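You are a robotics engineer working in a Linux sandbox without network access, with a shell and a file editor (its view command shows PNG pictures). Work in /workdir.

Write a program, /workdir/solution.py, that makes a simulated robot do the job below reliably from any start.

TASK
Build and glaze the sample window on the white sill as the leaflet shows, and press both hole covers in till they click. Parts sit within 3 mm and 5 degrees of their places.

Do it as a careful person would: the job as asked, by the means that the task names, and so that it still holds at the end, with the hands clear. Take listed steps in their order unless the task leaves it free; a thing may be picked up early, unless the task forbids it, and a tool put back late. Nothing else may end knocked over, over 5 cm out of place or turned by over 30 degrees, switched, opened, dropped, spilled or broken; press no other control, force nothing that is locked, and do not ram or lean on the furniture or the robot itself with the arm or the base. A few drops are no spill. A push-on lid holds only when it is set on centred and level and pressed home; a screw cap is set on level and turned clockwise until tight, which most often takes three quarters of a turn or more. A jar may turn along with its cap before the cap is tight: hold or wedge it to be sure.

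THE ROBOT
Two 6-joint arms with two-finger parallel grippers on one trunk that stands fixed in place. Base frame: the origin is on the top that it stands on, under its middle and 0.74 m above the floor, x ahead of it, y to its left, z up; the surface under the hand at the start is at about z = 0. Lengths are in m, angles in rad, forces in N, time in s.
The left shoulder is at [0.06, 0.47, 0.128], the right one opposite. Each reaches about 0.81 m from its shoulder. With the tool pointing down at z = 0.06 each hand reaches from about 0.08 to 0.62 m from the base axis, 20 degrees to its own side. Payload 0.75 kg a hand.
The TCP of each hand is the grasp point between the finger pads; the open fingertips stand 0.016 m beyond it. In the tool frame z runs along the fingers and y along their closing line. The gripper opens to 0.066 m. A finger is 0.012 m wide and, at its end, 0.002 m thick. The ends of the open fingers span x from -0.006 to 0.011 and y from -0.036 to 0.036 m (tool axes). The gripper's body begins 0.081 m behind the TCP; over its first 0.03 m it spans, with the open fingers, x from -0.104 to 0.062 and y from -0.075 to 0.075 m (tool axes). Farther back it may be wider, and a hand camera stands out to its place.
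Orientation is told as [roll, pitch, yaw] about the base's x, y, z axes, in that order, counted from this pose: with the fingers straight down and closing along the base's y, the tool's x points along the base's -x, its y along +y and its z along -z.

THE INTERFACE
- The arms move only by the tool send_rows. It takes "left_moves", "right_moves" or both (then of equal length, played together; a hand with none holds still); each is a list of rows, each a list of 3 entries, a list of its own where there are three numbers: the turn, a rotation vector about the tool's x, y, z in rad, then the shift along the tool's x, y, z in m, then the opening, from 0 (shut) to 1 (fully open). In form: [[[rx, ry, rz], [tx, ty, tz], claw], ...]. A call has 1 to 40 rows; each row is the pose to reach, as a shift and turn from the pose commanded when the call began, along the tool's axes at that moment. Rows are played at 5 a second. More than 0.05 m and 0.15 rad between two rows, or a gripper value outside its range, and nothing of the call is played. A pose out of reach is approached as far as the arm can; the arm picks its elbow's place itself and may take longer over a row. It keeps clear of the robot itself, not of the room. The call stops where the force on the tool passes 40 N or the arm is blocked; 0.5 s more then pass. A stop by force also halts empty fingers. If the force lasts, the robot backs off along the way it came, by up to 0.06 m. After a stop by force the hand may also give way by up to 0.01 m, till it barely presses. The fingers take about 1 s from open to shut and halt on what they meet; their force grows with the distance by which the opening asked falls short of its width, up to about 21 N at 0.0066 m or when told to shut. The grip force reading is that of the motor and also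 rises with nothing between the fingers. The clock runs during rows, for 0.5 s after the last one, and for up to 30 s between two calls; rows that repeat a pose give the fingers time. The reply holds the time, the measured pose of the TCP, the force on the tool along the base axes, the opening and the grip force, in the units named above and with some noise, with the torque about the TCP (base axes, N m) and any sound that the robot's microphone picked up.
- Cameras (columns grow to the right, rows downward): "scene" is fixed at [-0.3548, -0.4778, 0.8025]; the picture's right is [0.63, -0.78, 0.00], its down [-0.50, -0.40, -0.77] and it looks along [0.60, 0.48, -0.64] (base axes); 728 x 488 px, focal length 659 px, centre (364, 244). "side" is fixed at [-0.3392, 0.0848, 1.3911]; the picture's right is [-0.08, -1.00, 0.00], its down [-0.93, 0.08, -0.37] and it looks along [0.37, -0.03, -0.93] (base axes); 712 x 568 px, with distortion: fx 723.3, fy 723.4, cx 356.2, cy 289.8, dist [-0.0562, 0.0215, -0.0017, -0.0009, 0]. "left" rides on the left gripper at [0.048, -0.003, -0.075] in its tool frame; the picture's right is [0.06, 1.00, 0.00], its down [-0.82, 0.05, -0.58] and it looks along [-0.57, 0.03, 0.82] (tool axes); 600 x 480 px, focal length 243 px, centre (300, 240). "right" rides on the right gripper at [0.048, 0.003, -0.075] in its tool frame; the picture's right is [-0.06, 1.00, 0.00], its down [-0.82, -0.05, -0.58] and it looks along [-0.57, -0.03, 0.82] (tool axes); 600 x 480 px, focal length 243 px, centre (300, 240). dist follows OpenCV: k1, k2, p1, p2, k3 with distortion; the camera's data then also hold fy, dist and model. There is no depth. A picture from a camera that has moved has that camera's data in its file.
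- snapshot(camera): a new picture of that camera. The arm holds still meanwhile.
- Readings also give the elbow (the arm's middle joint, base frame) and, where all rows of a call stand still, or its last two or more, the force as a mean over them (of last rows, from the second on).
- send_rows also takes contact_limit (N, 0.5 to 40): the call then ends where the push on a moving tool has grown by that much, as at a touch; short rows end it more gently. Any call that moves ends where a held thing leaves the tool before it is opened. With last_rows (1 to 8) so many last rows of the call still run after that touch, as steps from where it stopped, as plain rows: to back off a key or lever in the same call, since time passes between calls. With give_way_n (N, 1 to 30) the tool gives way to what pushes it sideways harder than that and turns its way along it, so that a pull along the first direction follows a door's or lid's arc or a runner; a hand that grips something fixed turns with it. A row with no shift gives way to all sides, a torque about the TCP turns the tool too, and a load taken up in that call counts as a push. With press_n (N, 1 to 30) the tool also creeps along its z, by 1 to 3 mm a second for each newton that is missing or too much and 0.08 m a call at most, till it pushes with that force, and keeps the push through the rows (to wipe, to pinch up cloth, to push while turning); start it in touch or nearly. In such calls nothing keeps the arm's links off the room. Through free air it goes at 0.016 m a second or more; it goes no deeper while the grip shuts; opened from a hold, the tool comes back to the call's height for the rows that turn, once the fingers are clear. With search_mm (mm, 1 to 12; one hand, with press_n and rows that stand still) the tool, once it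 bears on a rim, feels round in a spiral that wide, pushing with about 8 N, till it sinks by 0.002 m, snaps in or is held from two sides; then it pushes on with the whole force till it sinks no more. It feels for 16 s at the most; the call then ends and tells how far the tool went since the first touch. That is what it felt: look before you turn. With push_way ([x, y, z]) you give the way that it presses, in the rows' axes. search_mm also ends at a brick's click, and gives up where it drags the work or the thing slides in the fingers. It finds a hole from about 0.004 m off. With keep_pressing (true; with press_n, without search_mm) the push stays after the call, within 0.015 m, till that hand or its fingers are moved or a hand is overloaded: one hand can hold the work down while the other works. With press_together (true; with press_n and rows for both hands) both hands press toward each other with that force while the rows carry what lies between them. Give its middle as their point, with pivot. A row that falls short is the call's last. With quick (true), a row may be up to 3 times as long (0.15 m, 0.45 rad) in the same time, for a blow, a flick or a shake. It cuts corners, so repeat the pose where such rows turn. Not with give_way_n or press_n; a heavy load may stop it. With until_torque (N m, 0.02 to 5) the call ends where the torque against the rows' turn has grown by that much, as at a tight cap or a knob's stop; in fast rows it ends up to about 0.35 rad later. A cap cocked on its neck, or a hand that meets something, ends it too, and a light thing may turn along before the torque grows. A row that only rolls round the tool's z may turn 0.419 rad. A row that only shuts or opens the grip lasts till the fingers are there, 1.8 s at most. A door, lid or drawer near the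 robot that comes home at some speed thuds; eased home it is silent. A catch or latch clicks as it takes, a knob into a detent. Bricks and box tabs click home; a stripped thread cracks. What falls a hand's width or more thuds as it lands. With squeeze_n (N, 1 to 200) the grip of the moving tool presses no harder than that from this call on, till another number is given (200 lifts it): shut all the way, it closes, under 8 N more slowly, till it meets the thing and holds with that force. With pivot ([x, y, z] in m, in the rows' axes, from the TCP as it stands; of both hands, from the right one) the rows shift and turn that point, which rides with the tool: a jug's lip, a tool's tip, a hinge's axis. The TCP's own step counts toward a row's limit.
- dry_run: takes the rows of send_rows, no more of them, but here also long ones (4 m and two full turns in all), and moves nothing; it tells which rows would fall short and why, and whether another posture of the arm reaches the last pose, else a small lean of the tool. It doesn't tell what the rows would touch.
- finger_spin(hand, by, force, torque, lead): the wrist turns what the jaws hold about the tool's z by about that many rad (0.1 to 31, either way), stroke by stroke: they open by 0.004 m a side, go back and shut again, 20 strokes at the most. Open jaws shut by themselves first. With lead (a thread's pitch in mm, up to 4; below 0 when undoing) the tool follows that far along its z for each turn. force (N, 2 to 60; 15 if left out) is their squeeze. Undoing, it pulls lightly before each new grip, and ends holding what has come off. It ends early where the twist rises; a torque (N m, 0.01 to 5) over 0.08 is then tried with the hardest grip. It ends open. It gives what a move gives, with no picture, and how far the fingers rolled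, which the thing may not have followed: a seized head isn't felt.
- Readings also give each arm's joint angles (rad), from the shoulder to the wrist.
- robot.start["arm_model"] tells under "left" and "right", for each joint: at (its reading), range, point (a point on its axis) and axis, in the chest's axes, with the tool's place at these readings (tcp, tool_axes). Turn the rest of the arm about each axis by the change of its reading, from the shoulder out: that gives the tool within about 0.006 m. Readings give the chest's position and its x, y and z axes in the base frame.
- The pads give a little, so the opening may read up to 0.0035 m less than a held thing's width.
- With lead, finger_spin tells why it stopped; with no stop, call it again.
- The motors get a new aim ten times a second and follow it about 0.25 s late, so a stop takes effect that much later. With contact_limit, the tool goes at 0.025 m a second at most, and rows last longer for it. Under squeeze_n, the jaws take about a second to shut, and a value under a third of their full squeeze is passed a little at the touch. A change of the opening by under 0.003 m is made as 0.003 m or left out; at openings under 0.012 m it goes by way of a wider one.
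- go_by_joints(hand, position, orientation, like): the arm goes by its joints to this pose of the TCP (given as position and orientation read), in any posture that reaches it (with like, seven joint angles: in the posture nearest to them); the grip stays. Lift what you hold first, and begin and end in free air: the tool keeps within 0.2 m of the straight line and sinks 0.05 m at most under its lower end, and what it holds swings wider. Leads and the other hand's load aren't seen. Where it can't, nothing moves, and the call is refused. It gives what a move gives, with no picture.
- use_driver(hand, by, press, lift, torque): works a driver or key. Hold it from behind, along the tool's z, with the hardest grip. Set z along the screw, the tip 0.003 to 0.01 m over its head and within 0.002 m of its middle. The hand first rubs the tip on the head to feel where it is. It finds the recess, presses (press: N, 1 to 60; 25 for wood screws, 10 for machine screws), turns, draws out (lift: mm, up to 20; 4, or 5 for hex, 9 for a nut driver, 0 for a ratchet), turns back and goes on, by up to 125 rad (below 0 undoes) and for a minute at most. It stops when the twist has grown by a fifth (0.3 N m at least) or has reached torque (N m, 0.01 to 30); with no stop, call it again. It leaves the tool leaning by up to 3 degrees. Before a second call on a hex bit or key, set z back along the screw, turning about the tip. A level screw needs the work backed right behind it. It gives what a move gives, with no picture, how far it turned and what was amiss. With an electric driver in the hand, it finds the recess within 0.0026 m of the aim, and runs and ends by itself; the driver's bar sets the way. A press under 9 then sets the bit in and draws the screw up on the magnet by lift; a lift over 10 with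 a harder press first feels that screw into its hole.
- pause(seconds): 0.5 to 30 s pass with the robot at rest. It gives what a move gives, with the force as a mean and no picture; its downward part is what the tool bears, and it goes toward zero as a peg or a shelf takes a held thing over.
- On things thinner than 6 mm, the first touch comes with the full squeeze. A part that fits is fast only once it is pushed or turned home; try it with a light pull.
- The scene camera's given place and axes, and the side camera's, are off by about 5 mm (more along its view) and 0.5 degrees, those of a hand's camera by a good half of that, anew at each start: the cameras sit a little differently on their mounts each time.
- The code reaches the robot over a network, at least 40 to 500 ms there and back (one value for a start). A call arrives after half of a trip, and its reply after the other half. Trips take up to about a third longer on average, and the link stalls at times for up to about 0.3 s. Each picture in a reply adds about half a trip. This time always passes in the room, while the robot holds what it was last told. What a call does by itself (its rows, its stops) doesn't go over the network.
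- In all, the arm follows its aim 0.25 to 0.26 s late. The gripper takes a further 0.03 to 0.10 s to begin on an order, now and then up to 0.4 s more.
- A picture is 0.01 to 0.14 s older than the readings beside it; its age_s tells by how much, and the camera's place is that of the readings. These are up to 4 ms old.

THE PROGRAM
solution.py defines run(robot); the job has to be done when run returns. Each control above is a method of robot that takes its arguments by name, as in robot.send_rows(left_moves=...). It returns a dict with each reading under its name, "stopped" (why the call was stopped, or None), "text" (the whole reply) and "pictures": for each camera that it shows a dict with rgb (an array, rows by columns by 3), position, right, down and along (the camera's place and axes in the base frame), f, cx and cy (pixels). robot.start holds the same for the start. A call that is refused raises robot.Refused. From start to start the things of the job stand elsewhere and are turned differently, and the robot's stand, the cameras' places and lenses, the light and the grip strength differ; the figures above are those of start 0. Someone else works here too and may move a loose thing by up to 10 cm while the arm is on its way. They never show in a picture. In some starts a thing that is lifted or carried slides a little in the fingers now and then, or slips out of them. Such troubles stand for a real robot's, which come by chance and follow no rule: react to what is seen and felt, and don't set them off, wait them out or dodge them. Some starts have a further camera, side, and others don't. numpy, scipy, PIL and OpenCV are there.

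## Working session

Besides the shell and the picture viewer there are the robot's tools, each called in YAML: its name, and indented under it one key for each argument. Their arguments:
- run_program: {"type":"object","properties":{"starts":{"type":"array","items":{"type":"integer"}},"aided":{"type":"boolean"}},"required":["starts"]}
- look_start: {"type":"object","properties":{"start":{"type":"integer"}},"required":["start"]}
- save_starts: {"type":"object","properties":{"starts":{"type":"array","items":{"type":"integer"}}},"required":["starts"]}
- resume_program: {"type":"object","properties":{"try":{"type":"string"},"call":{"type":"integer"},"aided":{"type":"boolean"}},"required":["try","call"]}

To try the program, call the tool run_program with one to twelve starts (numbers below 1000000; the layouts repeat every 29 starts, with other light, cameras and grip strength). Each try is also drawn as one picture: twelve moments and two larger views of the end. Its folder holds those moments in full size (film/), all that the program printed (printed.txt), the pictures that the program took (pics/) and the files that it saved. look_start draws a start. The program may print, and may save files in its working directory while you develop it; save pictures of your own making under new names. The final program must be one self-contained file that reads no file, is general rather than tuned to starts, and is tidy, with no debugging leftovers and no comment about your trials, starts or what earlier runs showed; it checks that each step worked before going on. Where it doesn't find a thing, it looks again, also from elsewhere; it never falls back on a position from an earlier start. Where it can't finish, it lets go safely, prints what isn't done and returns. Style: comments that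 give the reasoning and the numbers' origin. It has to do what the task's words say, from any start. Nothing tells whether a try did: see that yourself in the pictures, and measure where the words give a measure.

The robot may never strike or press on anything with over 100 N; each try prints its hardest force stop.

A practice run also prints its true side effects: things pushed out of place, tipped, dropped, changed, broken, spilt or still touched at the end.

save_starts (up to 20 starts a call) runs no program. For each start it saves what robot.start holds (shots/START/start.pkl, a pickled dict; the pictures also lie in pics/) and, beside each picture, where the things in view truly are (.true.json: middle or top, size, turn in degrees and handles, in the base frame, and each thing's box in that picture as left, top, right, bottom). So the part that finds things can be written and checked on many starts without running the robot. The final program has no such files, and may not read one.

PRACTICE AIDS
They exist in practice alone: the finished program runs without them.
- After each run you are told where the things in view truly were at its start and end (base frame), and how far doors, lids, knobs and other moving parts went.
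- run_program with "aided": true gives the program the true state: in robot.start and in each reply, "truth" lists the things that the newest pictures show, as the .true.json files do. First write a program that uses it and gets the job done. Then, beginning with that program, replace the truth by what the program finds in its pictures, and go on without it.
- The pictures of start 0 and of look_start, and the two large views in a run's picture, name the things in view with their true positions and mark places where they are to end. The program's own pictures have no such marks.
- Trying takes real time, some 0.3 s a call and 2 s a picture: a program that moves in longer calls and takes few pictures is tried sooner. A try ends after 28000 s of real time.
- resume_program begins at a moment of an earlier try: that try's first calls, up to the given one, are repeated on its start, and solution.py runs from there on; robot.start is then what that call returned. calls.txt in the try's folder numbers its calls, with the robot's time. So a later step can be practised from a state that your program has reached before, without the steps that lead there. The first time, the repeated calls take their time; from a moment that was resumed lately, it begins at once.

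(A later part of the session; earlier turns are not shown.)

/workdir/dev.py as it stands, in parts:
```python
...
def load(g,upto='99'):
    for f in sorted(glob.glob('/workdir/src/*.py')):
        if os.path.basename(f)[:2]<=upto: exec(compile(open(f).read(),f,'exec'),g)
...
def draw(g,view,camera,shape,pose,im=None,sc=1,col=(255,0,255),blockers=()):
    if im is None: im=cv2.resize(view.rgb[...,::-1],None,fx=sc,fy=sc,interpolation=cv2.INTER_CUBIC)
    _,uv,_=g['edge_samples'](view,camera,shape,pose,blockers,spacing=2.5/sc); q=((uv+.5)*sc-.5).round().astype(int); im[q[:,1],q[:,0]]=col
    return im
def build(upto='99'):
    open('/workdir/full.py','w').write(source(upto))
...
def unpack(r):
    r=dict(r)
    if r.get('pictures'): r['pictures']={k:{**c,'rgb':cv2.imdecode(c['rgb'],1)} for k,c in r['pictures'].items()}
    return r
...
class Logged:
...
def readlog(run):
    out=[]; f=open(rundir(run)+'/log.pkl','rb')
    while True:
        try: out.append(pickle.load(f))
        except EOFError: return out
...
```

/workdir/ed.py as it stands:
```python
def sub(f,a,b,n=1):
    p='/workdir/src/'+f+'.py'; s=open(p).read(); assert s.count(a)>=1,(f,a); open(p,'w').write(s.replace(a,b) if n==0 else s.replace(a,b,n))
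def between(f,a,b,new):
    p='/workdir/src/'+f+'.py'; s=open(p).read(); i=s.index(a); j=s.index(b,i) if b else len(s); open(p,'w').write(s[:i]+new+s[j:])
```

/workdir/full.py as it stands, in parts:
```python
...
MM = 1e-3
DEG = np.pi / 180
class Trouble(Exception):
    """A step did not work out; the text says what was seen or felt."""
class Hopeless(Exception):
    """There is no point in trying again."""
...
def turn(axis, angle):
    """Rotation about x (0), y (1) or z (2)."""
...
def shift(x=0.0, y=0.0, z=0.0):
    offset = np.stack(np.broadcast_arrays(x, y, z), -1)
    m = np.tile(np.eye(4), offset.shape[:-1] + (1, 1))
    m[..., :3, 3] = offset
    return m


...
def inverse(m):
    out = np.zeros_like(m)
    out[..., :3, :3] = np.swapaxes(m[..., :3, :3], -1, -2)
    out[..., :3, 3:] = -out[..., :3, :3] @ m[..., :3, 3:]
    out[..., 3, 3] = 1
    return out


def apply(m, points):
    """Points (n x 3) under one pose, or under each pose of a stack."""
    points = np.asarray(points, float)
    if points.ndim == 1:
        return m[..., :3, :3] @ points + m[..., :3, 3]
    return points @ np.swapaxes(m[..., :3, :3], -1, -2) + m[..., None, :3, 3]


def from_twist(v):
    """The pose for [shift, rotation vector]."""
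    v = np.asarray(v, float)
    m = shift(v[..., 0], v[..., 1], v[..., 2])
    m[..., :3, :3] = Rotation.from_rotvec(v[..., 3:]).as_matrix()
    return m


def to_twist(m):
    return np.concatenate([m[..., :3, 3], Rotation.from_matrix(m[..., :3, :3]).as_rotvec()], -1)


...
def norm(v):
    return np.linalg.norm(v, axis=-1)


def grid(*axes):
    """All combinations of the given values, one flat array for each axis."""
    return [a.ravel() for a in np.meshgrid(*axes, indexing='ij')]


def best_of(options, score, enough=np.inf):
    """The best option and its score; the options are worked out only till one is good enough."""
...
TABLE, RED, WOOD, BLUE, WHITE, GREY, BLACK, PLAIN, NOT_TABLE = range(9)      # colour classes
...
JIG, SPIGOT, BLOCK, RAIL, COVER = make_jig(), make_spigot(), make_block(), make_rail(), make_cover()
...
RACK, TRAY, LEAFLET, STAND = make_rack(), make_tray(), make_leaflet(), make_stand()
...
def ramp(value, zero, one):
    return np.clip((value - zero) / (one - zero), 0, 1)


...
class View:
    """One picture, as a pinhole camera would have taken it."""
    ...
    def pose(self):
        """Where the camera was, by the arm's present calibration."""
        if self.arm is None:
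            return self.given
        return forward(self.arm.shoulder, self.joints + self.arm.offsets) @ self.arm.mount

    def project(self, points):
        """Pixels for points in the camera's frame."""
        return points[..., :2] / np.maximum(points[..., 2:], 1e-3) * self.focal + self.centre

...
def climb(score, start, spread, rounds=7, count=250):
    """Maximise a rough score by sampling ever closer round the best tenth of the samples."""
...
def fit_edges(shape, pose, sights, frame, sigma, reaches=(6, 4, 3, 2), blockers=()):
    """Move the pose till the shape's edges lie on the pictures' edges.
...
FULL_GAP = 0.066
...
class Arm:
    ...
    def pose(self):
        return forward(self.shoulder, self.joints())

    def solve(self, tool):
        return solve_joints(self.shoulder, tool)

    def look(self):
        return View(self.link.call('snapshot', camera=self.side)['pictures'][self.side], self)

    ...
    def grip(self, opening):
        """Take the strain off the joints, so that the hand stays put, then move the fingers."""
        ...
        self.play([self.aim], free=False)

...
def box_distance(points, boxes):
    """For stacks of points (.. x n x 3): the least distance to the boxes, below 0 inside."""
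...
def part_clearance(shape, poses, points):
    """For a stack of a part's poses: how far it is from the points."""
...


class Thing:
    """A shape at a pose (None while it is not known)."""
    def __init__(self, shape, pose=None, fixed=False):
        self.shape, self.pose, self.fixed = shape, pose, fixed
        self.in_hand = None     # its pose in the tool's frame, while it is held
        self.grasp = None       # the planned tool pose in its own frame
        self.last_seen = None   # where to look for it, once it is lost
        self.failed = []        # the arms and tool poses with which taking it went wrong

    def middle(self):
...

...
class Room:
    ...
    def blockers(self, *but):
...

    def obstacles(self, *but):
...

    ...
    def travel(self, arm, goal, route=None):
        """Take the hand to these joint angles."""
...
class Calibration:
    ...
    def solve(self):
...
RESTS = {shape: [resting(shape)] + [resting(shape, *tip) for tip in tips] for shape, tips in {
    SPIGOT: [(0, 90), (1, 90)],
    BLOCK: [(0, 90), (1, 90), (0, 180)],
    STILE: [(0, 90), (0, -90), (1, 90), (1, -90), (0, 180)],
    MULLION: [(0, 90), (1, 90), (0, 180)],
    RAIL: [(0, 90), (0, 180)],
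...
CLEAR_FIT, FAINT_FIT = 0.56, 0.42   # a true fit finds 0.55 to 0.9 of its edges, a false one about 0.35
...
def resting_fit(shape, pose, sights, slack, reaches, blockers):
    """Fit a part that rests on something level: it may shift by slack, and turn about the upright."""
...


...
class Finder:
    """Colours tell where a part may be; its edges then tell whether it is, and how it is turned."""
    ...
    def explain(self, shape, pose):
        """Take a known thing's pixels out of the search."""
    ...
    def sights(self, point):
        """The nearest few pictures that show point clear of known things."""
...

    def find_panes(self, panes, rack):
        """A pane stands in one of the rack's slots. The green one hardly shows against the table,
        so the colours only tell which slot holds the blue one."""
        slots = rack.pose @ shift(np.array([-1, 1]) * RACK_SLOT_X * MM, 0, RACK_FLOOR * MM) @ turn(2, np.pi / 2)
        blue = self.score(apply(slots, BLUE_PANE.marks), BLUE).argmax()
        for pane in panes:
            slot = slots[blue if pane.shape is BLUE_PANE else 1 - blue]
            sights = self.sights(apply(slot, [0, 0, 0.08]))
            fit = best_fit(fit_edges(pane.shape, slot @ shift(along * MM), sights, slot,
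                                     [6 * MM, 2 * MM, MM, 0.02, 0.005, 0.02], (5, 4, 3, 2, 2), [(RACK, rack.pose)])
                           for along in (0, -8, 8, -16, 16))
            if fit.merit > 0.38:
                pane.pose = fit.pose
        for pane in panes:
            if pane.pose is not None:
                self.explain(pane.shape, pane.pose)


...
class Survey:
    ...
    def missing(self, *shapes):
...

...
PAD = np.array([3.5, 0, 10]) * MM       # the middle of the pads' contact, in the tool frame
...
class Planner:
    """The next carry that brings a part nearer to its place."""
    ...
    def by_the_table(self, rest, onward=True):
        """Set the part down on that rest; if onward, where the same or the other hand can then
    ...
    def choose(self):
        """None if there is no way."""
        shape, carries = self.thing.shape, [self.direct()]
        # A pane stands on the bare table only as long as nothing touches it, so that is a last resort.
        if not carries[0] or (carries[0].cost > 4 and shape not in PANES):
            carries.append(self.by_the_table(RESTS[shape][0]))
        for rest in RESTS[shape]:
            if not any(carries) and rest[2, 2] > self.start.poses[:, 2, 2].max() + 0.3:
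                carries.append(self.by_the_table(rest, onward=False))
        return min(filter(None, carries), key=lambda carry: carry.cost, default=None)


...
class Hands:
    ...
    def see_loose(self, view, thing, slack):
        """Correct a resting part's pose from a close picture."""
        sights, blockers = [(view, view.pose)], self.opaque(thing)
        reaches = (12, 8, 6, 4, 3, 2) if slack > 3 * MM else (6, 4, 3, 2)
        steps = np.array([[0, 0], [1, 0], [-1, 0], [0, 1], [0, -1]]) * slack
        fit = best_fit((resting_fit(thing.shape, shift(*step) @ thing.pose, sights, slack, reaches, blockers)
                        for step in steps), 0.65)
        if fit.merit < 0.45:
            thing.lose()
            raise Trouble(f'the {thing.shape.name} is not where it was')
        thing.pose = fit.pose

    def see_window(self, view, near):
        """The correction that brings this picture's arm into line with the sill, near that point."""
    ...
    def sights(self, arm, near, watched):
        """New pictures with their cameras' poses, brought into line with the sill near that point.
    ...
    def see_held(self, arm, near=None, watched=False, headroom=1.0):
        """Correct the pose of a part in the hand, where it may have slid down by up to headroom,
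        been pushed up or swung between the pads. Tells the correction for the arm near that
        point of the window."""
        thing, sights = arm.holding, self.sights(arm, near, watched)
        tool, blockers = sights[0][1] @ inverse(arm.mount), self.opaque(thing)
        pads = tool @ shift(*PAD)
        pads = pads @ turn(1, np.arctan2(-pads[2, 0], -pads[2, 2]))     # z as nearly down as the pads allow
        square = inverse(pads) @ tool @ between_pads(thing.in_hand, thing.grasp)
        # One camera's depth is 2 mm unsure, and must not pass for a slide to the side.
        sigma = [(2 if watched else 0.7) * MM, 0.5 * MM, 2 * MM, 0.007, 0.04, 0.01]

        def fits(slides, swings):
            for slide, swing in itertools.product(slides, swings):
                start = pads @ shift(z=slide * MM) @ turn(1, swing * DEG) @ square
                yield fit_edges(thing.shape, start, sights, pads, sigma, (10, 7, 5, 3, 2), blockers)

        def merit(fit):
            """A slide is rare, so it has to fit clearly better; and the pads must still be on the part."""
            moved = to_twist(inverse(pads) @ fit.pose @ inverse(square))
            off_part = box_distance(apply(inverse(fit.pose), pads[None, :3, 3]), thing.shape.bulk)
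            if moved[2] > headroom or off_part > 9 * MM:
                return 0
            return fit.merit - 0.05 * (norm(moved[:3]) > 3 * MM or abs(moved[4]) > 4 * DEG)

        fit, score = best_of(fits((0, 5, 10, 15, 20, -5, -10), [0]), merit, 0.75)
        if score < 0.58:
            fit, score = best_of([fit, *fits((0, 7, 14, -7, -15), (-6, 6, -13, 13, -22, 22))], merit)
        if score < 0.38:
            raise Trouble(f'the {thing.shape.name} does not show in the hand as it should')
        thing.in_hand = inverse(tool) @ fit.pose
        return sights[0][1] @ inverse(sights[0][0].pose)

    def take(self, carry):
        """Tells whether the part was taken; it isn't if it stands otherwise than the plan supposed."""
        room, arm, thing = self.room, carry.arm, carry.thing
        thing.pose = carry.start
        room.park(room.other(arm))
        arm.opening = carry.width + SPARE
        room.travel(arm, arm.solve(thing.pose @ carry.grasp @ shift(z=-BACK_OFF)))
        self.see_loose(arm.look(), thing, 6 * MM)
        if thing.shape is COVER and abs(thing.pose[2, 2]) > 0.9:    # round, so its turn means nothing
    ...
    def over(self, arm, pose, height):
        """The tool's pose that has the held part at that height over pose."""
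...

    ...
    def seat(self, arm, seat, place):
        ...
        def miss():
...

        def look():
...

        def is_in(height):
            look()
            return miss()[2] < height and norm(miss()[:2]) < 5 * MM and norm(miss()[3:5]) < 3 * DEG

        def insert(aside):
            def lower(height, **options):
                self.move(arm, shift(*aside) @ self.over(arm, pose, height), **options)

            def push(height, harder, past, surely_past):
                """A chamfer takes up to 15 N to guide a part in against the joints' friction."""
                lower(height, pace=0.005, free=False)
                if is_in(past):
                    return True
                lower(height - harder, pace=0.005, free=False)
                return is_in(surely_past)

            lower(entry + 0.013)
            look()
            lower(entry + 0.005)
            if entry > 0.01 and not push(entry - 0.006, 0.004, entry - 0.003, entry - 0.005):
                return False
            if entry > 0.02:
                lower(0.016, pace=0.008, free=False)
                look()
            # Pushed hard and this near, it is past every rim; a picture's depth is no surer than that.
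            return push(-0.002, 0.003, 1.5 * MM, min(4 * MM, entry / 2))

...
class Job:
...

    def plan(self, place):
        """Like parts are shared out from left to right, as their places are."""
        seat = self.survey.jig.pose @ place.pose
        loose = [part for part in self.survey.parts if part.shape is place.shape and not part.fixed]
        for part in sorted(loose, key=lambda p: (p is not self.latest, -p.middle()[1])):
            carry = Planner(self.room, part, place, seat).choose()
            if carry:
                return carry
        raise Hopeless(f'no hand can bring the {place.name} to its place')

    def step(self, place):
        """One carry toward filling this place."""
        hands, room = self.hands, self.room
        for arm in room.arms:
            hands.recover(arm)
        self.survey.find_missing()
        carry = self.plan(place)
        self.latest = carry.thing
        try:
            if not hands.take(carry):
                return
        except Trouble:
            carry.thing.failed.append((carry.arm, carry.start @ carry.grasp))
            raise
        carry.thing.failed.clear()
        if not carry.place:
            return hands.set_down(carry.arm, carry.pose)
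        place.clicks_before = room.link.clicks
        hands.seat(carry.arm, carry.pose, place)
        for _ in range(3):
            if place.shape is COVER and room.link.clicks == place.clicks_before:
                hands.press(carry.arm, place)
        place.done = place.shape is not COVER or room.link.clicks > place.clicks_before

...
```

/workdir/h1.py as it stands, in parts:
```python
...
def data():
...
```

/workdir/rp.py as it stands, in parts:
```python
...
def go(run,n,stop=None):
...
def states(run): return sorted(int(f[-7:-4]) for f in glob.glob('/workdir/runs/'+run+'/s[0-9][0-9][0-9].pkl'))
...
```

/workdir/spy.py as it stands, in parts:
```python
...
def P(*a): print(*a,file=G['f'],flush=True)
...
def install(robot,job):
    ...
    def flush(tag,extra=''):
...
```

View /workdir/v/a.png

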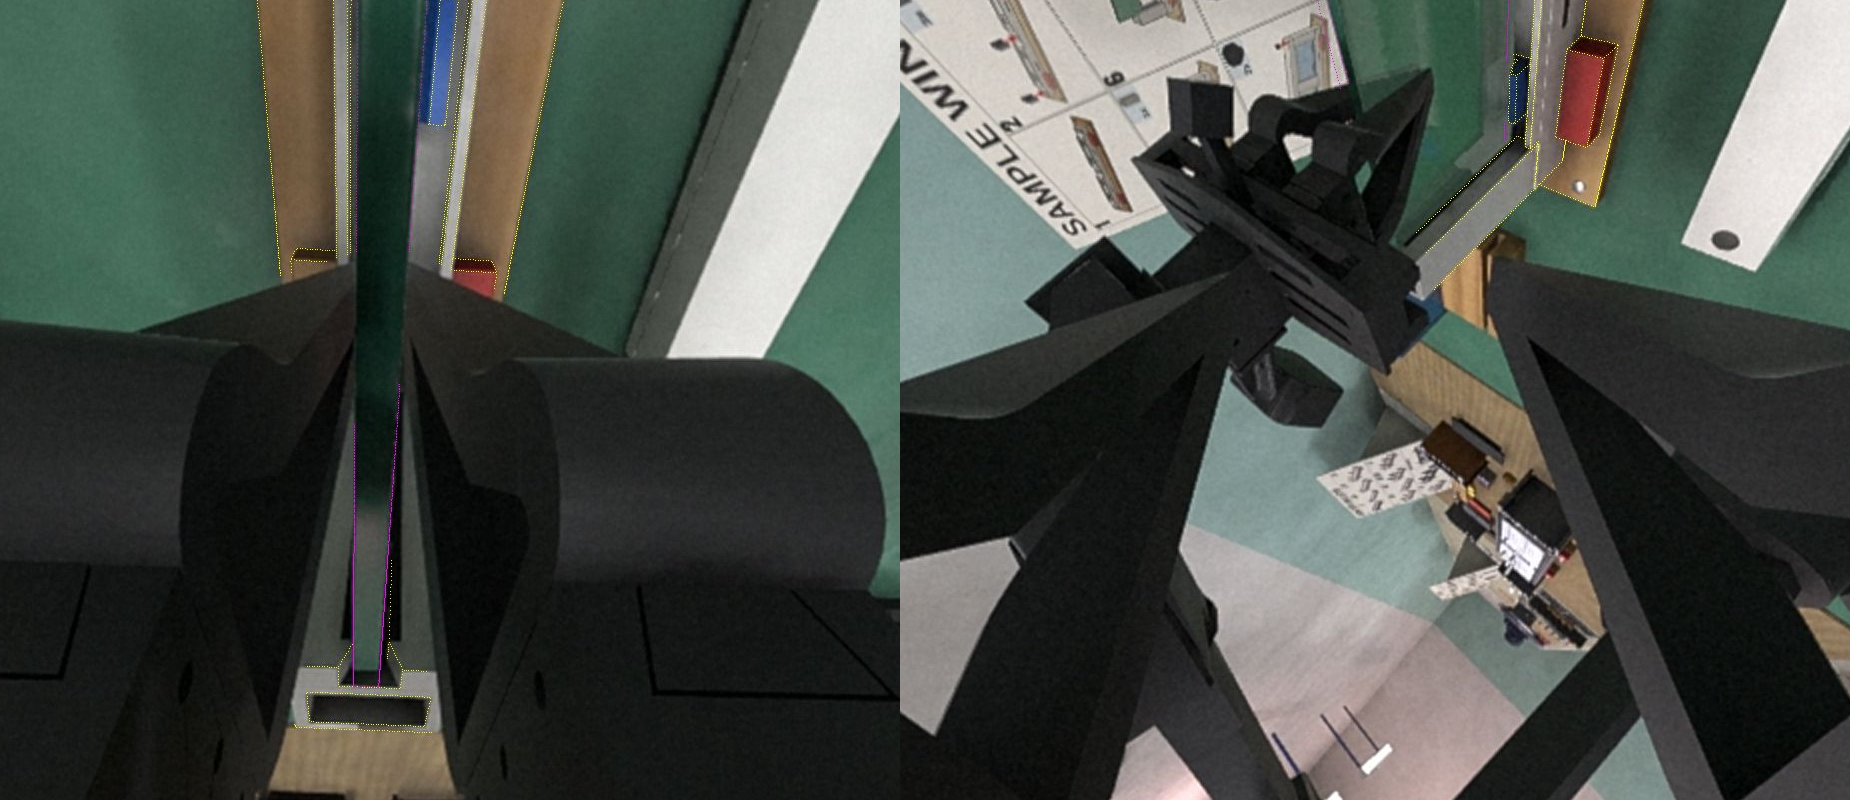

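```bash
cd /workdir && sed -E 's/window ([0-9.]+)\/[0-9]+ /w\1/g' runs/026_start7/spy.txt | grep -v " dz " | cut -c1-420 | head -60; cat runs/026_start7/printed.txt | tail -5
```

```text
  1 r to [ 340. -450.  287.]  
  2 l to [339. 134. 206.]  
  4 l to [341. 111. 168.]  
  6 l to [332.  72. 147.]  
  8 l to [295. 132. 146.]  
  10 l to [331. 199. 142.]  
  13 l to [302. 116. 156.]  
  15 l to [107.  80. 249.]  
  17 l to [ 26. 239. 250.]  
  19 l to [198. 273. 253.]  
  21 l to [398. 160. 255.]  
  23 l to [502. 385. 244.]  
  25 l to [304. 474. 254.]  
  27 l to [384. 382. 255.]  
  29 l to [341. 450. 289.]  
  30 r to [323. -83. 214.]  
  32 r to [345. -72. 177.]  
  34 r to [329. -39. 150.]  
  36 r to [291. -86. 148.]  
  38 r to [ 333. -152.  148.]  
  41 r to [305. -74. 166.]  
  43 r to [112. -73. 249.]  
  45 r to [  21. -237.  255.]  
  47 r to [ 194. -271.  258.]  
  49 r to [ 392. -161.  260.]  
  51 r to [ 495. -384.  251.]  
  53 r to [ 301. -476.  261.]  
  55 r to [ 379. -387.  258.]  
56 search 26 views 21s: rack [394 366  17] up1.0; tray [ 216 -304    5] up1.0; spigot [ 159 -350   25] up1.0; spigot [398 -42  24] up1.0; spigot [ 249 -116   24] up1.0; setting [208 389  11] up1.0; setting [206 294  12] up1.0; setting [309 448  11] up1.0; setting [240 149  10] up1.0; stile [ 516 -225   55] up1.0; stile [ 287 -278   53] up1.0; mullion [ 440 -107   53] up1.0; green p [364 366  58] up1.0; blue pa [424 3
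56 PLAN left spigot left from [398. -42.  24.] tilt -15/-15 w 16 pad [0.0 0.0 30.0] cost 1.1 direct (5s, t=99)
  57 r to [ 344. -448.  290.]  
  58 l to [385. -41.  91.]  
  59 _loose spigot 0.80/86 [0.2 0.5 0.7 0.2 0.0 0.0] 
  63 _loose spigot 0.90/111 [0.1 0.0 0.6 0.1 0.1 -0.1] 
  65 grip 0.0 -> 14.9 moved [-0.6 0.2 -3.4] 
  67 l to [383.  52. 179.] heard=thud stopped in row 9 (left hand): the held thing left the tool; the commanded pose is now the measured one
67 TROUBLE stopped in row 9 (left hand): the held thing left the tool; the commanded pose is now the measured one
  truth [0.164, -0.352, 0.023] yaw -97.0 tilt 0 [0.0, 0.046]
  truth [0.403, -0.043, 0.023] yaw -128.0 tilt 0 [0.0, 0.046]
  truth [0.254, -0.118, 0.023] yaw 49.0 tilt 0 [0.0, 0.046]
  68 l to [390.  55. 187.]  
  70 l to [377.  58. 178.]  
  72 l to [380.  44. 192.]  
73 search 3 views 3s: spigot [456 -83  23] up1.0
73 PLAN left spigot left from [ 249. -116.   24.] tilt 15/15 w 16 pad [0.0 0.0 30.0] cost 0.7 direct (19s, t=142)
  75 l to [ 238. -102.   93.]  
  76 _loose spigot 0.87/80 [1.6 -0.2 0.4 0.0 -0.0 0.1] 
  80 _loose spigot 0.86/114 [-0.2 0.0 0.3 0.1 0.1 0.2] 
  82 grip 0.0 -> 14.9 moved [0.1 -0.1 -0.5] 
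  84 l to [327. 199. 116.]  
  85 held w0.91[-0.5 0.0 -0.1] spigot 0.87/69 [-0.3 -0.2 0.4 -0.1 -0.0 -0.1] slid [-0.4 0.3 -0.0] AT [-2.0 -2.1 59.6 -1.6 -0.5 -0.1] TRUE [ 4 -4 59] t2
  87 held w0.84[-0.6 0.1 0.1] spigot 0.79/64 [0.2 -0.2 0.2 0.0 0.7 -0.1] slid [0.2 0.2 0.7] AT [1.1 -0.3 33.1 -0.1 -1.1 -0.3] TRUE [ 7 -3 33] t1
  90 held w0.87[-0.3 0.1 0.1] spigot 0.90/63 [-0.1 -0.2 -0.4 -0.1 -0.5 -0.0] slid [-0.0 -0.4 -0.5] AT [-0.1 0.2 13.8 0.0 0.7 0.3] TRUE [ 6 -2 13] t1
  92 held w0.84[-0.5 0.2 0.1] spigot 0.85/58 [-0.1 -0.1 0.1 0.0 -0.1 -0.1] slid [-0.1 0.1 -0.1] AT [0.7 -0.3 0.7 0.2 -0.2 0.1] TRUE [0 0 0] t0
  94 grip 27.9 -> 27.9 moved [0.7 -0.9 0.7] 
  96 seated w0.89[-0.4 0.2 -0.1] spigot 0.90/77 [0.1 -0.3 0.9 0.1 0.0 -0.1] 
  truth [0.341, 0.198, 0.043] yaw 90.0 tilt 0 [0.02, 0.066]
100 PLAN middle spigot right from [ 159. -350.   25.] tilt 7/8 w 28 pad [0.0 0.0 30.0] cost 0.4 direct (15s, t=183)
  101 l to [342. 451. 285.]  
  102 r to [ 163. -337.   91.]  
left spigot: stopped in row 9 (left hand): the held thing left the tool; the commanded pose is now the measured one
Stopped: no hand can bring the right spigot to its place
Not done: right spigot, setting block 1, setting block 2, setting block 3, setting block 4, left stile, right stile, mullion, green pane, blue pane, head rail, left hole cover, right hole cover
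```

```bash
cd /workdir && grep -H "TROUBLE" runs/02[4-6]*/spy.txt | cut -c6-150; grep -H -c PLAN runs/02[4-6]*/spy.txt | tr '\n' ' '
```

```text
024_start1/spy.txt:179 TROUBLE no free way for the right hand
024_start1/spy.txt:243 TROUBLE no free way for the right hand
024_start1/spy.txt:312 TROUBLE no free way for the right hand
024_start1/spy.txt:381 TROUBLE no free way for the right hand
024_start1/spy.txt:443 TROUBLE no free way for the right hand
024_start1/spy.txt:512 TROUBLE no free way for the right hand
024_start1/spy.txt:581 TROUBLE no free way for the right hand
024_start1/spy.txt:643 TROUBLE no free way for the right hand
024_start1/spy.txt:712 TROUBLE no free way for the right hand
024_start1/spy.txt:783 TROUBLE no free way for the right hand
024_start2/spy.txt:101 TROUBLE the left spigot does not go in
024_start2/spy.txt:281 TROUBLE no free way for the right hand
024_start2/spy.txt:281 TROUBLE no free way for the right hand
024_start2/spy.txt:281 TROUBLE no free way for the right hand
024_start3/spy.txt:293 TROUBLE the fingers did not close on the stile
024_start3/spy.txt:356 TROUBLE the stile is not where it was
024_start5/spy.txt:248 TROUBLE the setting block 3 does not go in
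024_start5/spy.txt:357 TROUBLE no free way for the right hand
024_start6/spy.txt:106 TROUBLE no free way for the right hand
024_start6/spy.txt:115 TROUBLE no free way for the right hand
024_start6/spy.txt:172 TROUBLE the spigot does not show in the hand as it should
024_start6/spy.txt:175 TROUBLE the spigot does not show in the hand as it should
024_start6/spy.txt:177 TROUBLE the spigot does not show in the hand as it should
024_start6/spy.txt:179 TROUBLE the spigot does not show in the hand as it should
024_start6/spy.txt:181 TROUBLE the spigot does not show in the hand as it should
024_start6/spy.txt:183 TROUBLE the spigot does not show in the hand as it should
024_start6/spy.txt:185 TROUBLE the spigot does not show in the hand as it should
024_start6/spy.txt:187 TROUBLE the spigot does not show in the hand as it should
024_start6/spy.txt:189 TROUBLE the spigot does not show in the hand as it should
024_start6/spy.txt:191 TROUBLE the spigot does not show in the hand as it should
026_start1/spy.txt:455 TROUBLE the left hole cover does not show in its place
026_start11/spy.txt:77 TROUBLE out of reach
026_start12/spy.txt:94 TROUBLE out of reach
026_start12/spy.txt:322 TROUBLE out of reach
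026_start12/spy.txt:328 TROUBLE the setting block is not where it was
026_start7/spy.txt:67 TROUBLE stopped in row 9 (left hand): the held thing left the tool; the commanded pose is now the measured one
026_start9/spy.txt:569 TROUBLE the green pane does not go in
runs/024_start1/spy.txt:13 runs/024_start2/spy.txt:21 runs/024_start3/spy.txt:11 runs/024_start4/spy.txt:0 runs/024_start5/spy.txt:14 runs/024_start6/spy.txt:6 runs/026_start1/spy.txt:15 runs/026_start11/spy.txt:18 runs/026_start12/spy.txt:10 runs/026_start3/spy.txt:17 runs/026_start4/spy.txt:16 runs/026_start6/spy.txt:18 runs/026_start7/spy.txt:3 runs/026_start9/spy.txt:17 
```

```bash
cd /workdir && cp -r src old/src_027 && python - <<'E'
from ed import *
between('90_hands',"        # One camera's depth is 2 mm unsure","        thing.in_hand = inverse(tool) @ fit.pose",'''        # One camera's depth is 2 mm unsure, and must not pass for a slide to the side.
        sigma = np.array([(2 if watched else 0.7) * MM, 0.5 * MM, 2 * MM, 0.007, 0.04, 0.01])

        def fits(slides, swings):
            for slide, swing in itertools.product(slides, swings):
                start = pads @ shift(z=slide * MM) @ turn(1, swing * DEG) @ square
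                yield fit_edges(thing.shape, start, sights, pads, sigma, (10, 7, 5, 3, 2), blockers)

        def change(fit):
            """In units of what the edges can't tell from no change: 1.5 mm and 2 degrees."""
            moved = to_twist(inverse(pads) @ fit.pose @ inverse(square))
            return max(norm(moved[:3]) / (1.5 * MM), abs(moved[4]) / (2 * DEG)), moved[2]

        def merit(fit):
            """A slide is rare, so it has to fit clearly better; and the pads must still be on the part."""
            size, down = change(fit)
            if down > headroom or box_distance(apply(inverse(fit.pose), pads[None, :3, 3]), thing.shape.bulk) > 9 * MM:
                return 0
            return fit.merit - 0.1 * ramp(size, 1, 3)

        # The camera rides with the part. So if its edges show where they did, and about as
        # clearly, it hasn't moved; a wider search could only mistake the background for it.
        fit = fit_edges(thing.shape, pads @ square, sights, pads, sigma * [1, 1, 0.5, 1, 0.4, 1], (4, 3, 2), blockers)
        if fit.merit < max(0.8 * thing.clearness, 0.45) or change(fit)[0] > 1:
            fit, score = best_of(itertools.chain([fit], fits((0, 5, 10, 15, 20, -5, -10), [0])), merit,
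                                 max(0.95 * thing.clearness, 0.75))
            if score < 0.75 * thing.clearness:
                fit, score = best_of([fit, *fits((0, 7, 14, -7, -15), (-6, 6, -13, 13, -22, 22))], merit)
            if score < 0.38:
                raise Trouble(f'the {thing.shape.name} does not show in the hand as it should')
        thing.clearness = (thing.clearness + fit.merit) / 2
''')
sub('90_hands',"        thing.pose = fit.pose\n\n    def see_window","        thing.pose, thing.clearness = fit.pose, fit.merit\n\n    def see_window")
sub('50_room',"        self.last_seen = None ","        self.clearness = 0.0    # the share of its edges that the last close pictures showed\n        self.last_seen = None ")
sub('90_hands',"min(4 * MM, entry / 2))","min(6 * MM, entry / 2))")
sub('80_plan',"carries[0].cost > 4 and","carries[0].cost > 2.2 and")
E
cat > h3.py <<'E'
from h1 import *
def run(d,thing,perturb=np.eye(4)):
    arm=types.SimpleNamespace(holding=thing,mount=d['mount'])
    h=Hands(None,None,None); h.sights=lambda *a:[(types.SimpleNamespace(pose=np.eye(4),**{k:getattr(v,k) for k in('tone','pixels','project','blockers','focal')}),c) for v,c in d['sights']]; h.opaque=lambda *a:d['blockers']
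    h.see_held(arm,None,d['watched'],d['headroom'])
if __name__=='__main__':
  last=None
  for d in data():
    key=(d['run'],d['carry'])
    if key!=last:
        last=key; t=Thing(d['shape']); t.in_hand=first=d['before']; t.grasp=d['grasp']; t.clearness=0.7
        if d['loose']:
            v,c,p,bl=d['loose']; t.clearness=resting_fit(d['shape'],p,[(v,c)],2*MM,(3,2),bl).merit
        line='%s %d %s c%.2f:'%(d['run'][9:],d['carry'],d['shape'].name[:7],t.clearness); big=False
    b=t.in_hand
    try: run(d,t)
    except Trouble: line+=' X'; big=True
    m=(to_twist(shift(*-PAD)@t.in_hand@inverse(first)@shift(*PAD))*S)[[0,2,4]]
    o=(to_twist(shift(*-PAD)@d['after']@inverse(first)@shift(*PAD))*S)[[0,2,4]]
    line+=' (%.0f %.0f %.0f|%.0f %.0f %.0f)'%(*m,*o)
    if np.abs(m-o).max()>2: print(line[-200:] if len(line)<200 else line[:25]+line[-100:])
    for v,_ in d['sights']: vars(v).pop('tone',0)
E
export OMP_NUM_THREADS=1; python -c "import dev; dev.build()"; time python h3.py | awk '{k=$1" "$2; l[k]=$0; if(!(k in s)){s[k]=1;o[n++]=k}} END{for(i=0;i<n;i++)print l[o[i]]}'
```

```text
11 56 spigot c0.86: (-0 0 -0|0 0 1) (-0 0 -0|2 -1 4) (-0 0 -0|3 -1 7) (-0 0 -1|4 -3 7) (0 0 -0|-3 11 16)
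11 77 spigot c0.70: (0 -0 2|1 -3 -14) (1 -8 2|-1 -9 -0) (1 -8 3|-1 -9 0) (1 -8 3|-0 -9 0) (1 -8 3|-0 -9 -0)
11 431 blue pa c0.80: (-2 0 -0|-2 0 -0) (-2 1 -1|-1 -0 -2) (-1 0 1|-1 0 4) (-1 0 3|-2 -1 7) (-0 0 5|-1 1 8)
12 56 spigot c0.70: (-0 -1 0) (0 -1 2|0 -1 2) (0 -1 2|0 -1 2) (0 -1 2|0 -1 2) (0 -1 2|0 -1 2) (0 -1 2|0 -1 2) (0 -1 2|3 3 -6)
12 94 spigot c0.70: (-0 -0 -4|-0 -0 -4) (-1 -4 -11|1 -2 0) (-0 -5 -9|1 -2 -0) (-1 -5 -10|1 -2 -0) (0 -6 -8|1 -2 -0)
12 303 setting c0.69: (0 -0 0|0 -0 0) (0 -0 0|2 3 28) (1 -0 0|2 3 28)
3 331 green p c0.86: (0 -0 0|0 2 0) (0 -1 0|0 4 -0) (1 -0 0|0 0 -0) (0 -0 -0|0 2 -1) (1 -0 -0|3 3 -1) (1 -1 -2|4 1 -4) (3 -4 -3|4 2 -8)
3 370 blue pa c0.86: (1 0 0|1 0 0) (1 0 0|1 0 0) (0 0 0|0 0 0) (-1 0 -0|-1 0 -0) (-0 -1 -1|1 -3 -0) (-0 -1 -2|0 -4 -1)
9 298 setting c0.86: (-0 2) (-0 1 -14|1 -1 -12) (-0 1 -14|1 -1 -13) (-0 0 -14|1 -1 -12) (0 0 -13|1 -1 -12) (1 0 -28|1 -2 -15)
9 472 green p c0.91: (-1 23) (1 0 -16|-2 4 -24) (1 1 -17|-2 4 -24) (1 1 -17|-2 4 -21) (-0 0 -16|-1 4 -16) (-1 1 -16|-1 4 -16)
9 569 green p c0.70: (-0 1 -1|-0 2 -2) (-3 -1 16|-4 -2 -1) (-2 -1 16|-3 -1 -1) (-3 -1 16|-3 -1 -0) (-3 -0 16|-3 0 -0) (-3 -1 15|-3 -1 1)
real	0m33.169s
user	0m32.357s
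sys	0m0.506s
```

```bash
cd /workdir && python - <<'E'
from ed import *
sub('90_hands','''            look()
            return miss()[2] < height and norm(miss()[:2]) < 5 * MM and norm(miss()[3:5]) < 3 * DEG
''','''            """Whether no corner is further than height from where it belongs: a part that has
            caught on a rim swings between the pads, and its other side sinks on."""
            look()
            proud = apply(arm.pose() @ thing.in_hand, thing.shape.corners) - apply(pose, thing.shape.corners)
            return proud[:, 2].max() < height and norm(miss()[:2]) < 5 * MM and norm(miss()[3:5]) < 6 * DEG
''')
sub('90_hands','''            # Pushed hard and this near, it is past every rim; a picture's depth is no surer than that.
            return push(-0.002, 0.003, 1.5 * MM, min(6 * MM, entry / 2))''','''            # Pushed hard and this near, it is past every rim; a clear pane's height shows no better than that.
            return push(-0.002, 0.003, 2 * MM, min(9 * MM, 0.55 * entry))''')
sub('90_hands',"push(entry - 0.006, 0.004, entry - 0.003, entry - 0.005)","push(entry - 0.007, 0.004, entry - 0.003, entry - 0.004)")
between('95_job',"    def plan(self, place):","    def step(",'''    def planner(self, part, place):
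        return Planner(self.room, part, place, self.survey.jig.pose @ place.pose)

    def plan(self, place):
        """Like parts are shared out from left to right, as their places are."""
        loose = [part for part in self.survey.parts if not part.fixed]
        own = [part for part in loose if part.shape is place.shape]
        own.sort(key=lambda part: (part is not self.latest, -part.middle()[1]))
        for part in own:
            carry = self.planner(part, place).choose()
            if carry:
                return carry
        # Other parts stand too close for the hand: set one aside.
        gaps = {other: min(part_clearance(other.shape, other.pose[None], apply(part.pose, part.shape.skin))[0]
                           for part in own if part is not other) for other in loose if [other] != own}
        for other in sorted(gaps, key=gaps.get)[:3]:
            its_place = next(p for p in self.places if p.shape is other.shape and not p.thing)
            carry = self.planner(other, its_place).by_the_table(RESTS[other.shape][0])
            if carry:
                return carry
        raise Hopeless(f'no hand can bring the {place.name} to its place')

''')
E
grep -n "def part_clearance" -A5 src/50_room.py
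cat > h4.py <<'E'
import rp,dev,time
from full import *
run='026_start7'; n=rp.states(run)[-1]; robot,job=rp.go(run,n)
for a in job.room.arms: a.allowed=lambda g:True
place=next(p for p in job.places if not p.thing); t=time.time()
c=job.plan(place); print(c.thing.shape.name,c.thing.middle(),c.pose[:3,3],c.cost,time.time()-t)
c.thing.pose=c.pose; c=job.plan(place); print(c.thing.shape.name,c.thing.middle(),c.pose[:3,3],c.cost,time.time()-t)
E
export OMP_NUM_THREADS=1; python -c "import dev; dev.build()"; python h4.py
```

```text
72:def part_clearance(shape, poses, points):
73-    """For a stack of a part's poses: how far it is from the points."""
74-    points = near_points(points, apply(poses, shape.corners), 0.04)
75-    return box_distance(apply(inverse(poses), points), shape.bulk)
76-
77-
mullion [ 0.44 -0.11  0.05] [ 0.45 -0.33  0.  ] 1.7448586942213973 8.391721725463867
spigot [ 0.46 -0.08  0.02] [ 0.34 -0.16  0.02] 0.3112989703061764 9.13102674484253
```

```bash
cd /workdir && python - <<'E'
from ed import *
sub('95_job','''        gaps = {other: min(part_clearance(other.shape, other.pose[None], apply(part.pose, part.shape.skin))[0]
                           for part in own if part is not other) for other in loose if [other] != own}
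        for other in sorted(gaps, key=gaps.get)[:3]:
            its_place = next(p for p in self.places if p.shape is other.shape and not p.thing)
            carry = self.planner(other, its_place).by_the_table(RESTS[other.shape][0])
''','''        skin = apply(own[0].pose, place.shape.skin)
        gaps = {other: box_distance(apply(inverse(other.pose), skin), other.shape.bulk)
                for other in loose if other is not own[0]}
        for other in sorted(gaps, key=gaps.get):
            its_place = next(p for p in self.places if p.shape is other.shape and not p.thing)
            carry = gaps[other] < 0.08 and self.planner(other, its_place).by_the_table(RESTS[other.shape][0])
''')
E
cat > y2.py <<'E'
# practice driver: opens the fingers once over the window or on the way, to exercise the recovery
import spy,dev,full,sys,os,json,numpy as np
from full import *
PLAN=json.load(open('/workdir/drops.json'))
def run(robot):
    start=os.path.basename(os.getcwd())
    robot=dev.Logged(robot,limit=1800,seconds=3000); job=full.Job(robot)
    spy.install(robot,job)
    rng=np.random.default_rng(int(abs(robot.start['left_position'][0]*1e5+robot.start['right_position'][1]*1e4))+PLAN['seed'])
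    names=[p.name for p in job.places if any(k in p.name for k in PLAN['kinds'])]
    drops=set(rng.choice(names,PLAN['count'],replace=False))
    old=Hands.seat
    def seat(s,arm,pose,place):
        if place.name in drops:
            drops.discard(place.name)
            goal=shift(*rng.uniform(-1,1,2)*PLAN['aside'])@s.over(arm,pose,place.entry+rng.uniform(.03,.06))
            try: s.room.travel(arm,arm.solve(goal))
            except Trouble: return old(s,arm,pose,place)
            spy.P(robot.n,'LET FALL',place.name); arm.grip(FULL_GAP); arm.grip(0); raise Trouble('let fall')
        return old(s,arm,pose,place)
    Hands.seat=seat
    try: job.run()
    finally: sys.stdout.flush()
E
cat > k0.py <<'E'
# collect the pictures of searches for lost parts
import sys,dev,rp,full,os
from full import *
def collect(run,n):
    L=dev.readlog('/workdir/runs/'+run); robot,job=rp.go(run,n); views=[]
    return L,robot,job
if __name__=='__main__':
  for run in ('026_start1','026_start12'):
    L=dev.readlog('/workdir/runs/'+run); print(run,rp.states(run)[-3:],[(i,l[1].get('camera')) for i,l in enumerate(L) if l[0]=='snapshot'][-42:])
    print([t for t in L[-1][2].get('truth') or [] ][:0], [ (t['centre'],t['tilt']) for l in L[-70:] for t in (l[2].get('truth') or []) if t['tilt']>3][:1])
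E
python k0.py
```

```text
026_start1 [402, 432, 455] [(424, 'right'), (426, 'left'), (427, 'right'), (431, 'left'), (432, 'right'), (437, 'left'), (441, 'left'), (446, 'left'), (448, 'left'), (451, 'left'), (455, 'left'), (457, 'left'), (459, 'left'), (461, 'left'), (464, 'left'), (466, 'left'), (469, 'left'), (471, 'left'), (473, 'left'), (475, 'left'), (477, 'left'), (480, 'right'), (482, 'right'), (485, 'right'), (487, 'right'), (489, 'right'), (491, 'right'), (493, 'right'), (496, 'left'), (498, 'left'), (500, 'left'), (502, 'left'), (504, 'left'), (506, 'left'), (508, 'left'), (511, 'right'), (513, 'right'), (515, 'right'), (517, 'right'), (519, 'right'), (521, 'right'), (523, 'right')]
[] [([0.339, 0.198, 0.171], 26)]
026_start12 [303, 322, 328] [(303, 'right'), (305, 'right'), (309, 'right'), (314, 'right'), (316, 'right'), (319, 'right'), (324, 'right'), (328, 'right'), (331, 'right'), (333, 'right'), (335, 'right'), (338, 'left'), (340, 'left'), (342, 'left'), (344, 'left'), (346, 'left'), (349, 'left'), (351, 'left'), (353, 'left'), (355, 'left'), (357, 'left'), (360, 'right'), (362, 'right'), (365, 'right'), (367, 'right'), (369, 'right'), (371, 'right'), (373, 'right'), (376, 'left'), (378, 'left'), (380, 'left'), (382, 'left'), (384, 'left'), (386, 'left'), (388, 'left'), (391, 'right'), (393, 'right'), (395, 'right'), (397, 'right'), (399, 'right'), (401, 'right'), (403, 'right')]
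[] [([0.34, -0.206, 0.046], 16)]
```

```bash
cd /workdir && python - <<'E'
from ed import *
between('65_find',"    def find_panes(self","    def find_panes(self",'''    def find_tumbled(self, thing):
        """A part that has fallen on or against something may lie at any height, any way round."""
        shape, room = thing.shape, self.room
        small = shape in (SPIGOT, BLOCK, COVER)
        colour = BLACK if shape is SPIGOT else shape.colours[0]
        marks = shape.marks[shape.colours != TABLE] - shape.middle
        if small:       # it shows against the white and the wooden things, so their pixels count again
            self.unexplained = [view.free.astype(np.uint8) for view in self.views]
            for other, pose in room.blockers():
                if other in (STAND, SPIGOT, BLOCK, COVER, BLUE_PANE):
                    self.explain(other, pose)
        step = 0.005 if small else 0.012
        around = np.arange(-0.21, 0.21, step)
        cells = np.stack(grid(around + thing.last_seen[0], around + thing.last_seen[1],
                              np.arange(0.008, 0.2, step)), 1)
        cells = cells[cKDTree(room.obstacles()).query(cells, distance_upper_bound=norm(marks).max() + 0.01)[0] < 1]
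        for other, pose in room.blockers():
            cells = cells[box_distance(apply(inverse(pose), cells)[:, None], other.bulk) > -2 * MM]
        core = 0.3 * (shape.high - shape.low).min() * np.vstack([np.eye(3), -np.eye(3)])
        cells = cells[np.argsort(-self.score(cells[:, None] + core, colour))[:120]]
        turns = Rotation.random(300, random_state=0).as_rotvec()
        tries = np.c_[np.repeat(cells, len(turns), 0), np.tile(turns, (len(cells), 1))]

        def score(some):
            return self.score(apply(from_twist(some), marks), colour)

        def fits():
            scores = np.concatenate([score(some) for some in np.array_split(tries, 36)])
            for _ in range(150):
                first = tries[scores.argmax()]
                scores[(norm(tries[:, :3] - first[:3]) < 3 * step) & (tries[:, 3] == first[3])] = -1
                best, merit = climb(score, first, [step / 2] * 3 + [0.1] * 3, rounds=3, count=60)
                frame = shift(*best[:3])
                if merit > 0.1:
                    yield fit_edges(shape, from_twist(best) @ shift(*-shape.middle), self.sights(best[:3]), frame,
                                    [4 * MM] * 3 + [0.2] * 3, (9, 7, 5, 3, 2, 2), room.blockers())

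        fit, _ = best_of(fits(), lambda f: f.gain)
        if fit and fit.merit > CLEAR_FIT:
            thing.pose = fit.pose
        return fit

''')
E
cat > k1.py <<'E'
import sys,dev,rp,full,os,time
from full import *
def views_of(run,n,count):
    L=dev.readlog('/workdir/runs/'+run); robot,job=rp.go(run,n); views=[]; T=None
    for nm,k,r in L[n+1:]:
        if nm=='snapshot' and len(views)<count:
            r=dev.unpack(r); job.room.link.readings=r; arm=job.room.arms[k['camera']=='right']; views.append(View(r['pictures'][arm.side],arm)); T=T or r.get('truth')
    return job,views,T
def show(views,shape,pose,name):
    ims=[]
    for v in views:
        im=dev.draw(vars(full),v,v.pose,shape,pose,sc=3); uv=(v.project(apply(inverse(v.pose)@pose,shape.middle))*3).astype(int).clip(0,[1800,1440]); im=cv2.copyMakeBorder(im,200,200,200,200,0); ims.append(im[uv[1]+80:uv[1]+320,uv[0]+60:uv[0]+340])
    return np.hstack(ims)
if __name__=='__main__':
    rows=[]
    for run,n in(('026_start1',455),('026_start12',328)):
        job,views,T=views_of(run,n,3); th=job.survey.missing()[0]; t=time.time()
        fit=Finder(job.room,views).find_tumbled(th); print(run,th.shape.name,fit.support,fit.found,apply(fit.pose,th.shape.middle)*1e3,np.arccos(fit.pose[2,2])/DEG,time.time()-t,[(x['centre'],x['tilt']) for x in T if x['tilt']>3])
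        rows.append(show(views,th.shape,fit.pose,run))
    cv2.imwrite('v/a.png',np.vstack(rows))
E
export OMP_NUM_THREADS=1; python -c "import dev; dev.build()"; python k1.py
```

```text
Traceback (most recent call last):
  File "/workdir/k1.py", line 17, in <module>
    job,views,T=views_of(run,n,3); th=job.survey.missing()[0]; t=time.time()
                ~~~~~~~~^^^^^^^^^
  File "/workdir/k1.py", line 7, in views_of
    r=dev.unpack(r); job.room.link.readings=r; arm=job.room.arms[k['camera']=='right']; views.append(View(r['pictures'][arm.side],arm)); T=T or r.get('truth')
                                                                                                     ~~~~^^^^^^^^^^^^^^^^^^^^^^^^^^^^^
  File "/workdir/full.py", line 453, in __init__
    self.joints, self.gap = arm.joints_for_camera(self.given), arm.gap
                                                               ^^^^^^^
  File "/workdir/full.py", line 765, in gap
    return self.reading('finger_gap')
           ~~~~~~~~~~~~^^^^^^^^^^^^^^
  File "/workdir/full.py", line 761, in reading
    return self.link.readings[f'{self.side}_{name}']
           ~~~~~~~~~~~~~~~~~~^^^^^^^^^^^^^^^^^^^^^^^
KeyError: 'left_finger_gap'
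```

View /workdir/v/a.png

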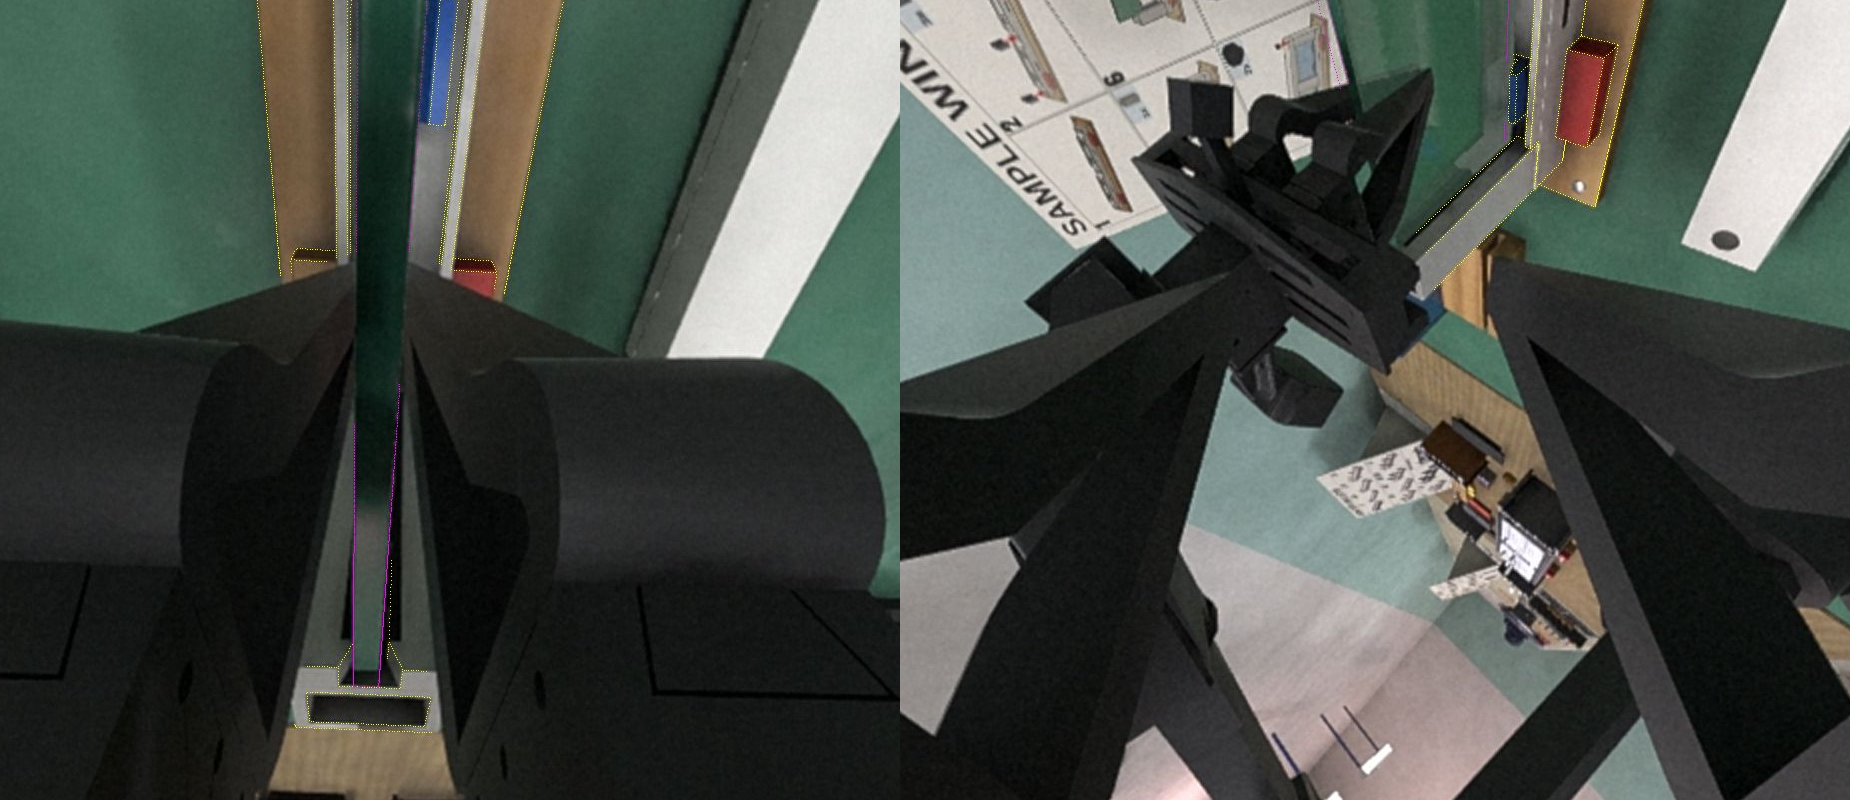

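```bash
cd /workdir && python - <<'E'
s=open('k1.py').read()
s=s.replace("        if nm=='snapshot' and","        if 'left_position' in r: job.room.link.readings=r\n        if nm=='snapshot' and").replace("r=dev.unpack(r); job.room.link.readings=r;","r=dev.unpack(r);")
open('k1.py','w').write(s)
E
export OMP_NUM_THREADS=1; python k1.py
```

```text
026_start1 hole cover 0.5037946879290875 41.814959098114265 [330.57 100.09  45.98] 72.33254929008856 2.5223727226257324 [([0.339, 0.198, 0.171], 26)]
026_start12 setting block 0.6522745872870971 151.32770425060653 [ 343.42 -203.33   46.31] 12.748520355340027 5.859516382217407 [([0.34, -0.206, 0.046], 16)]
```

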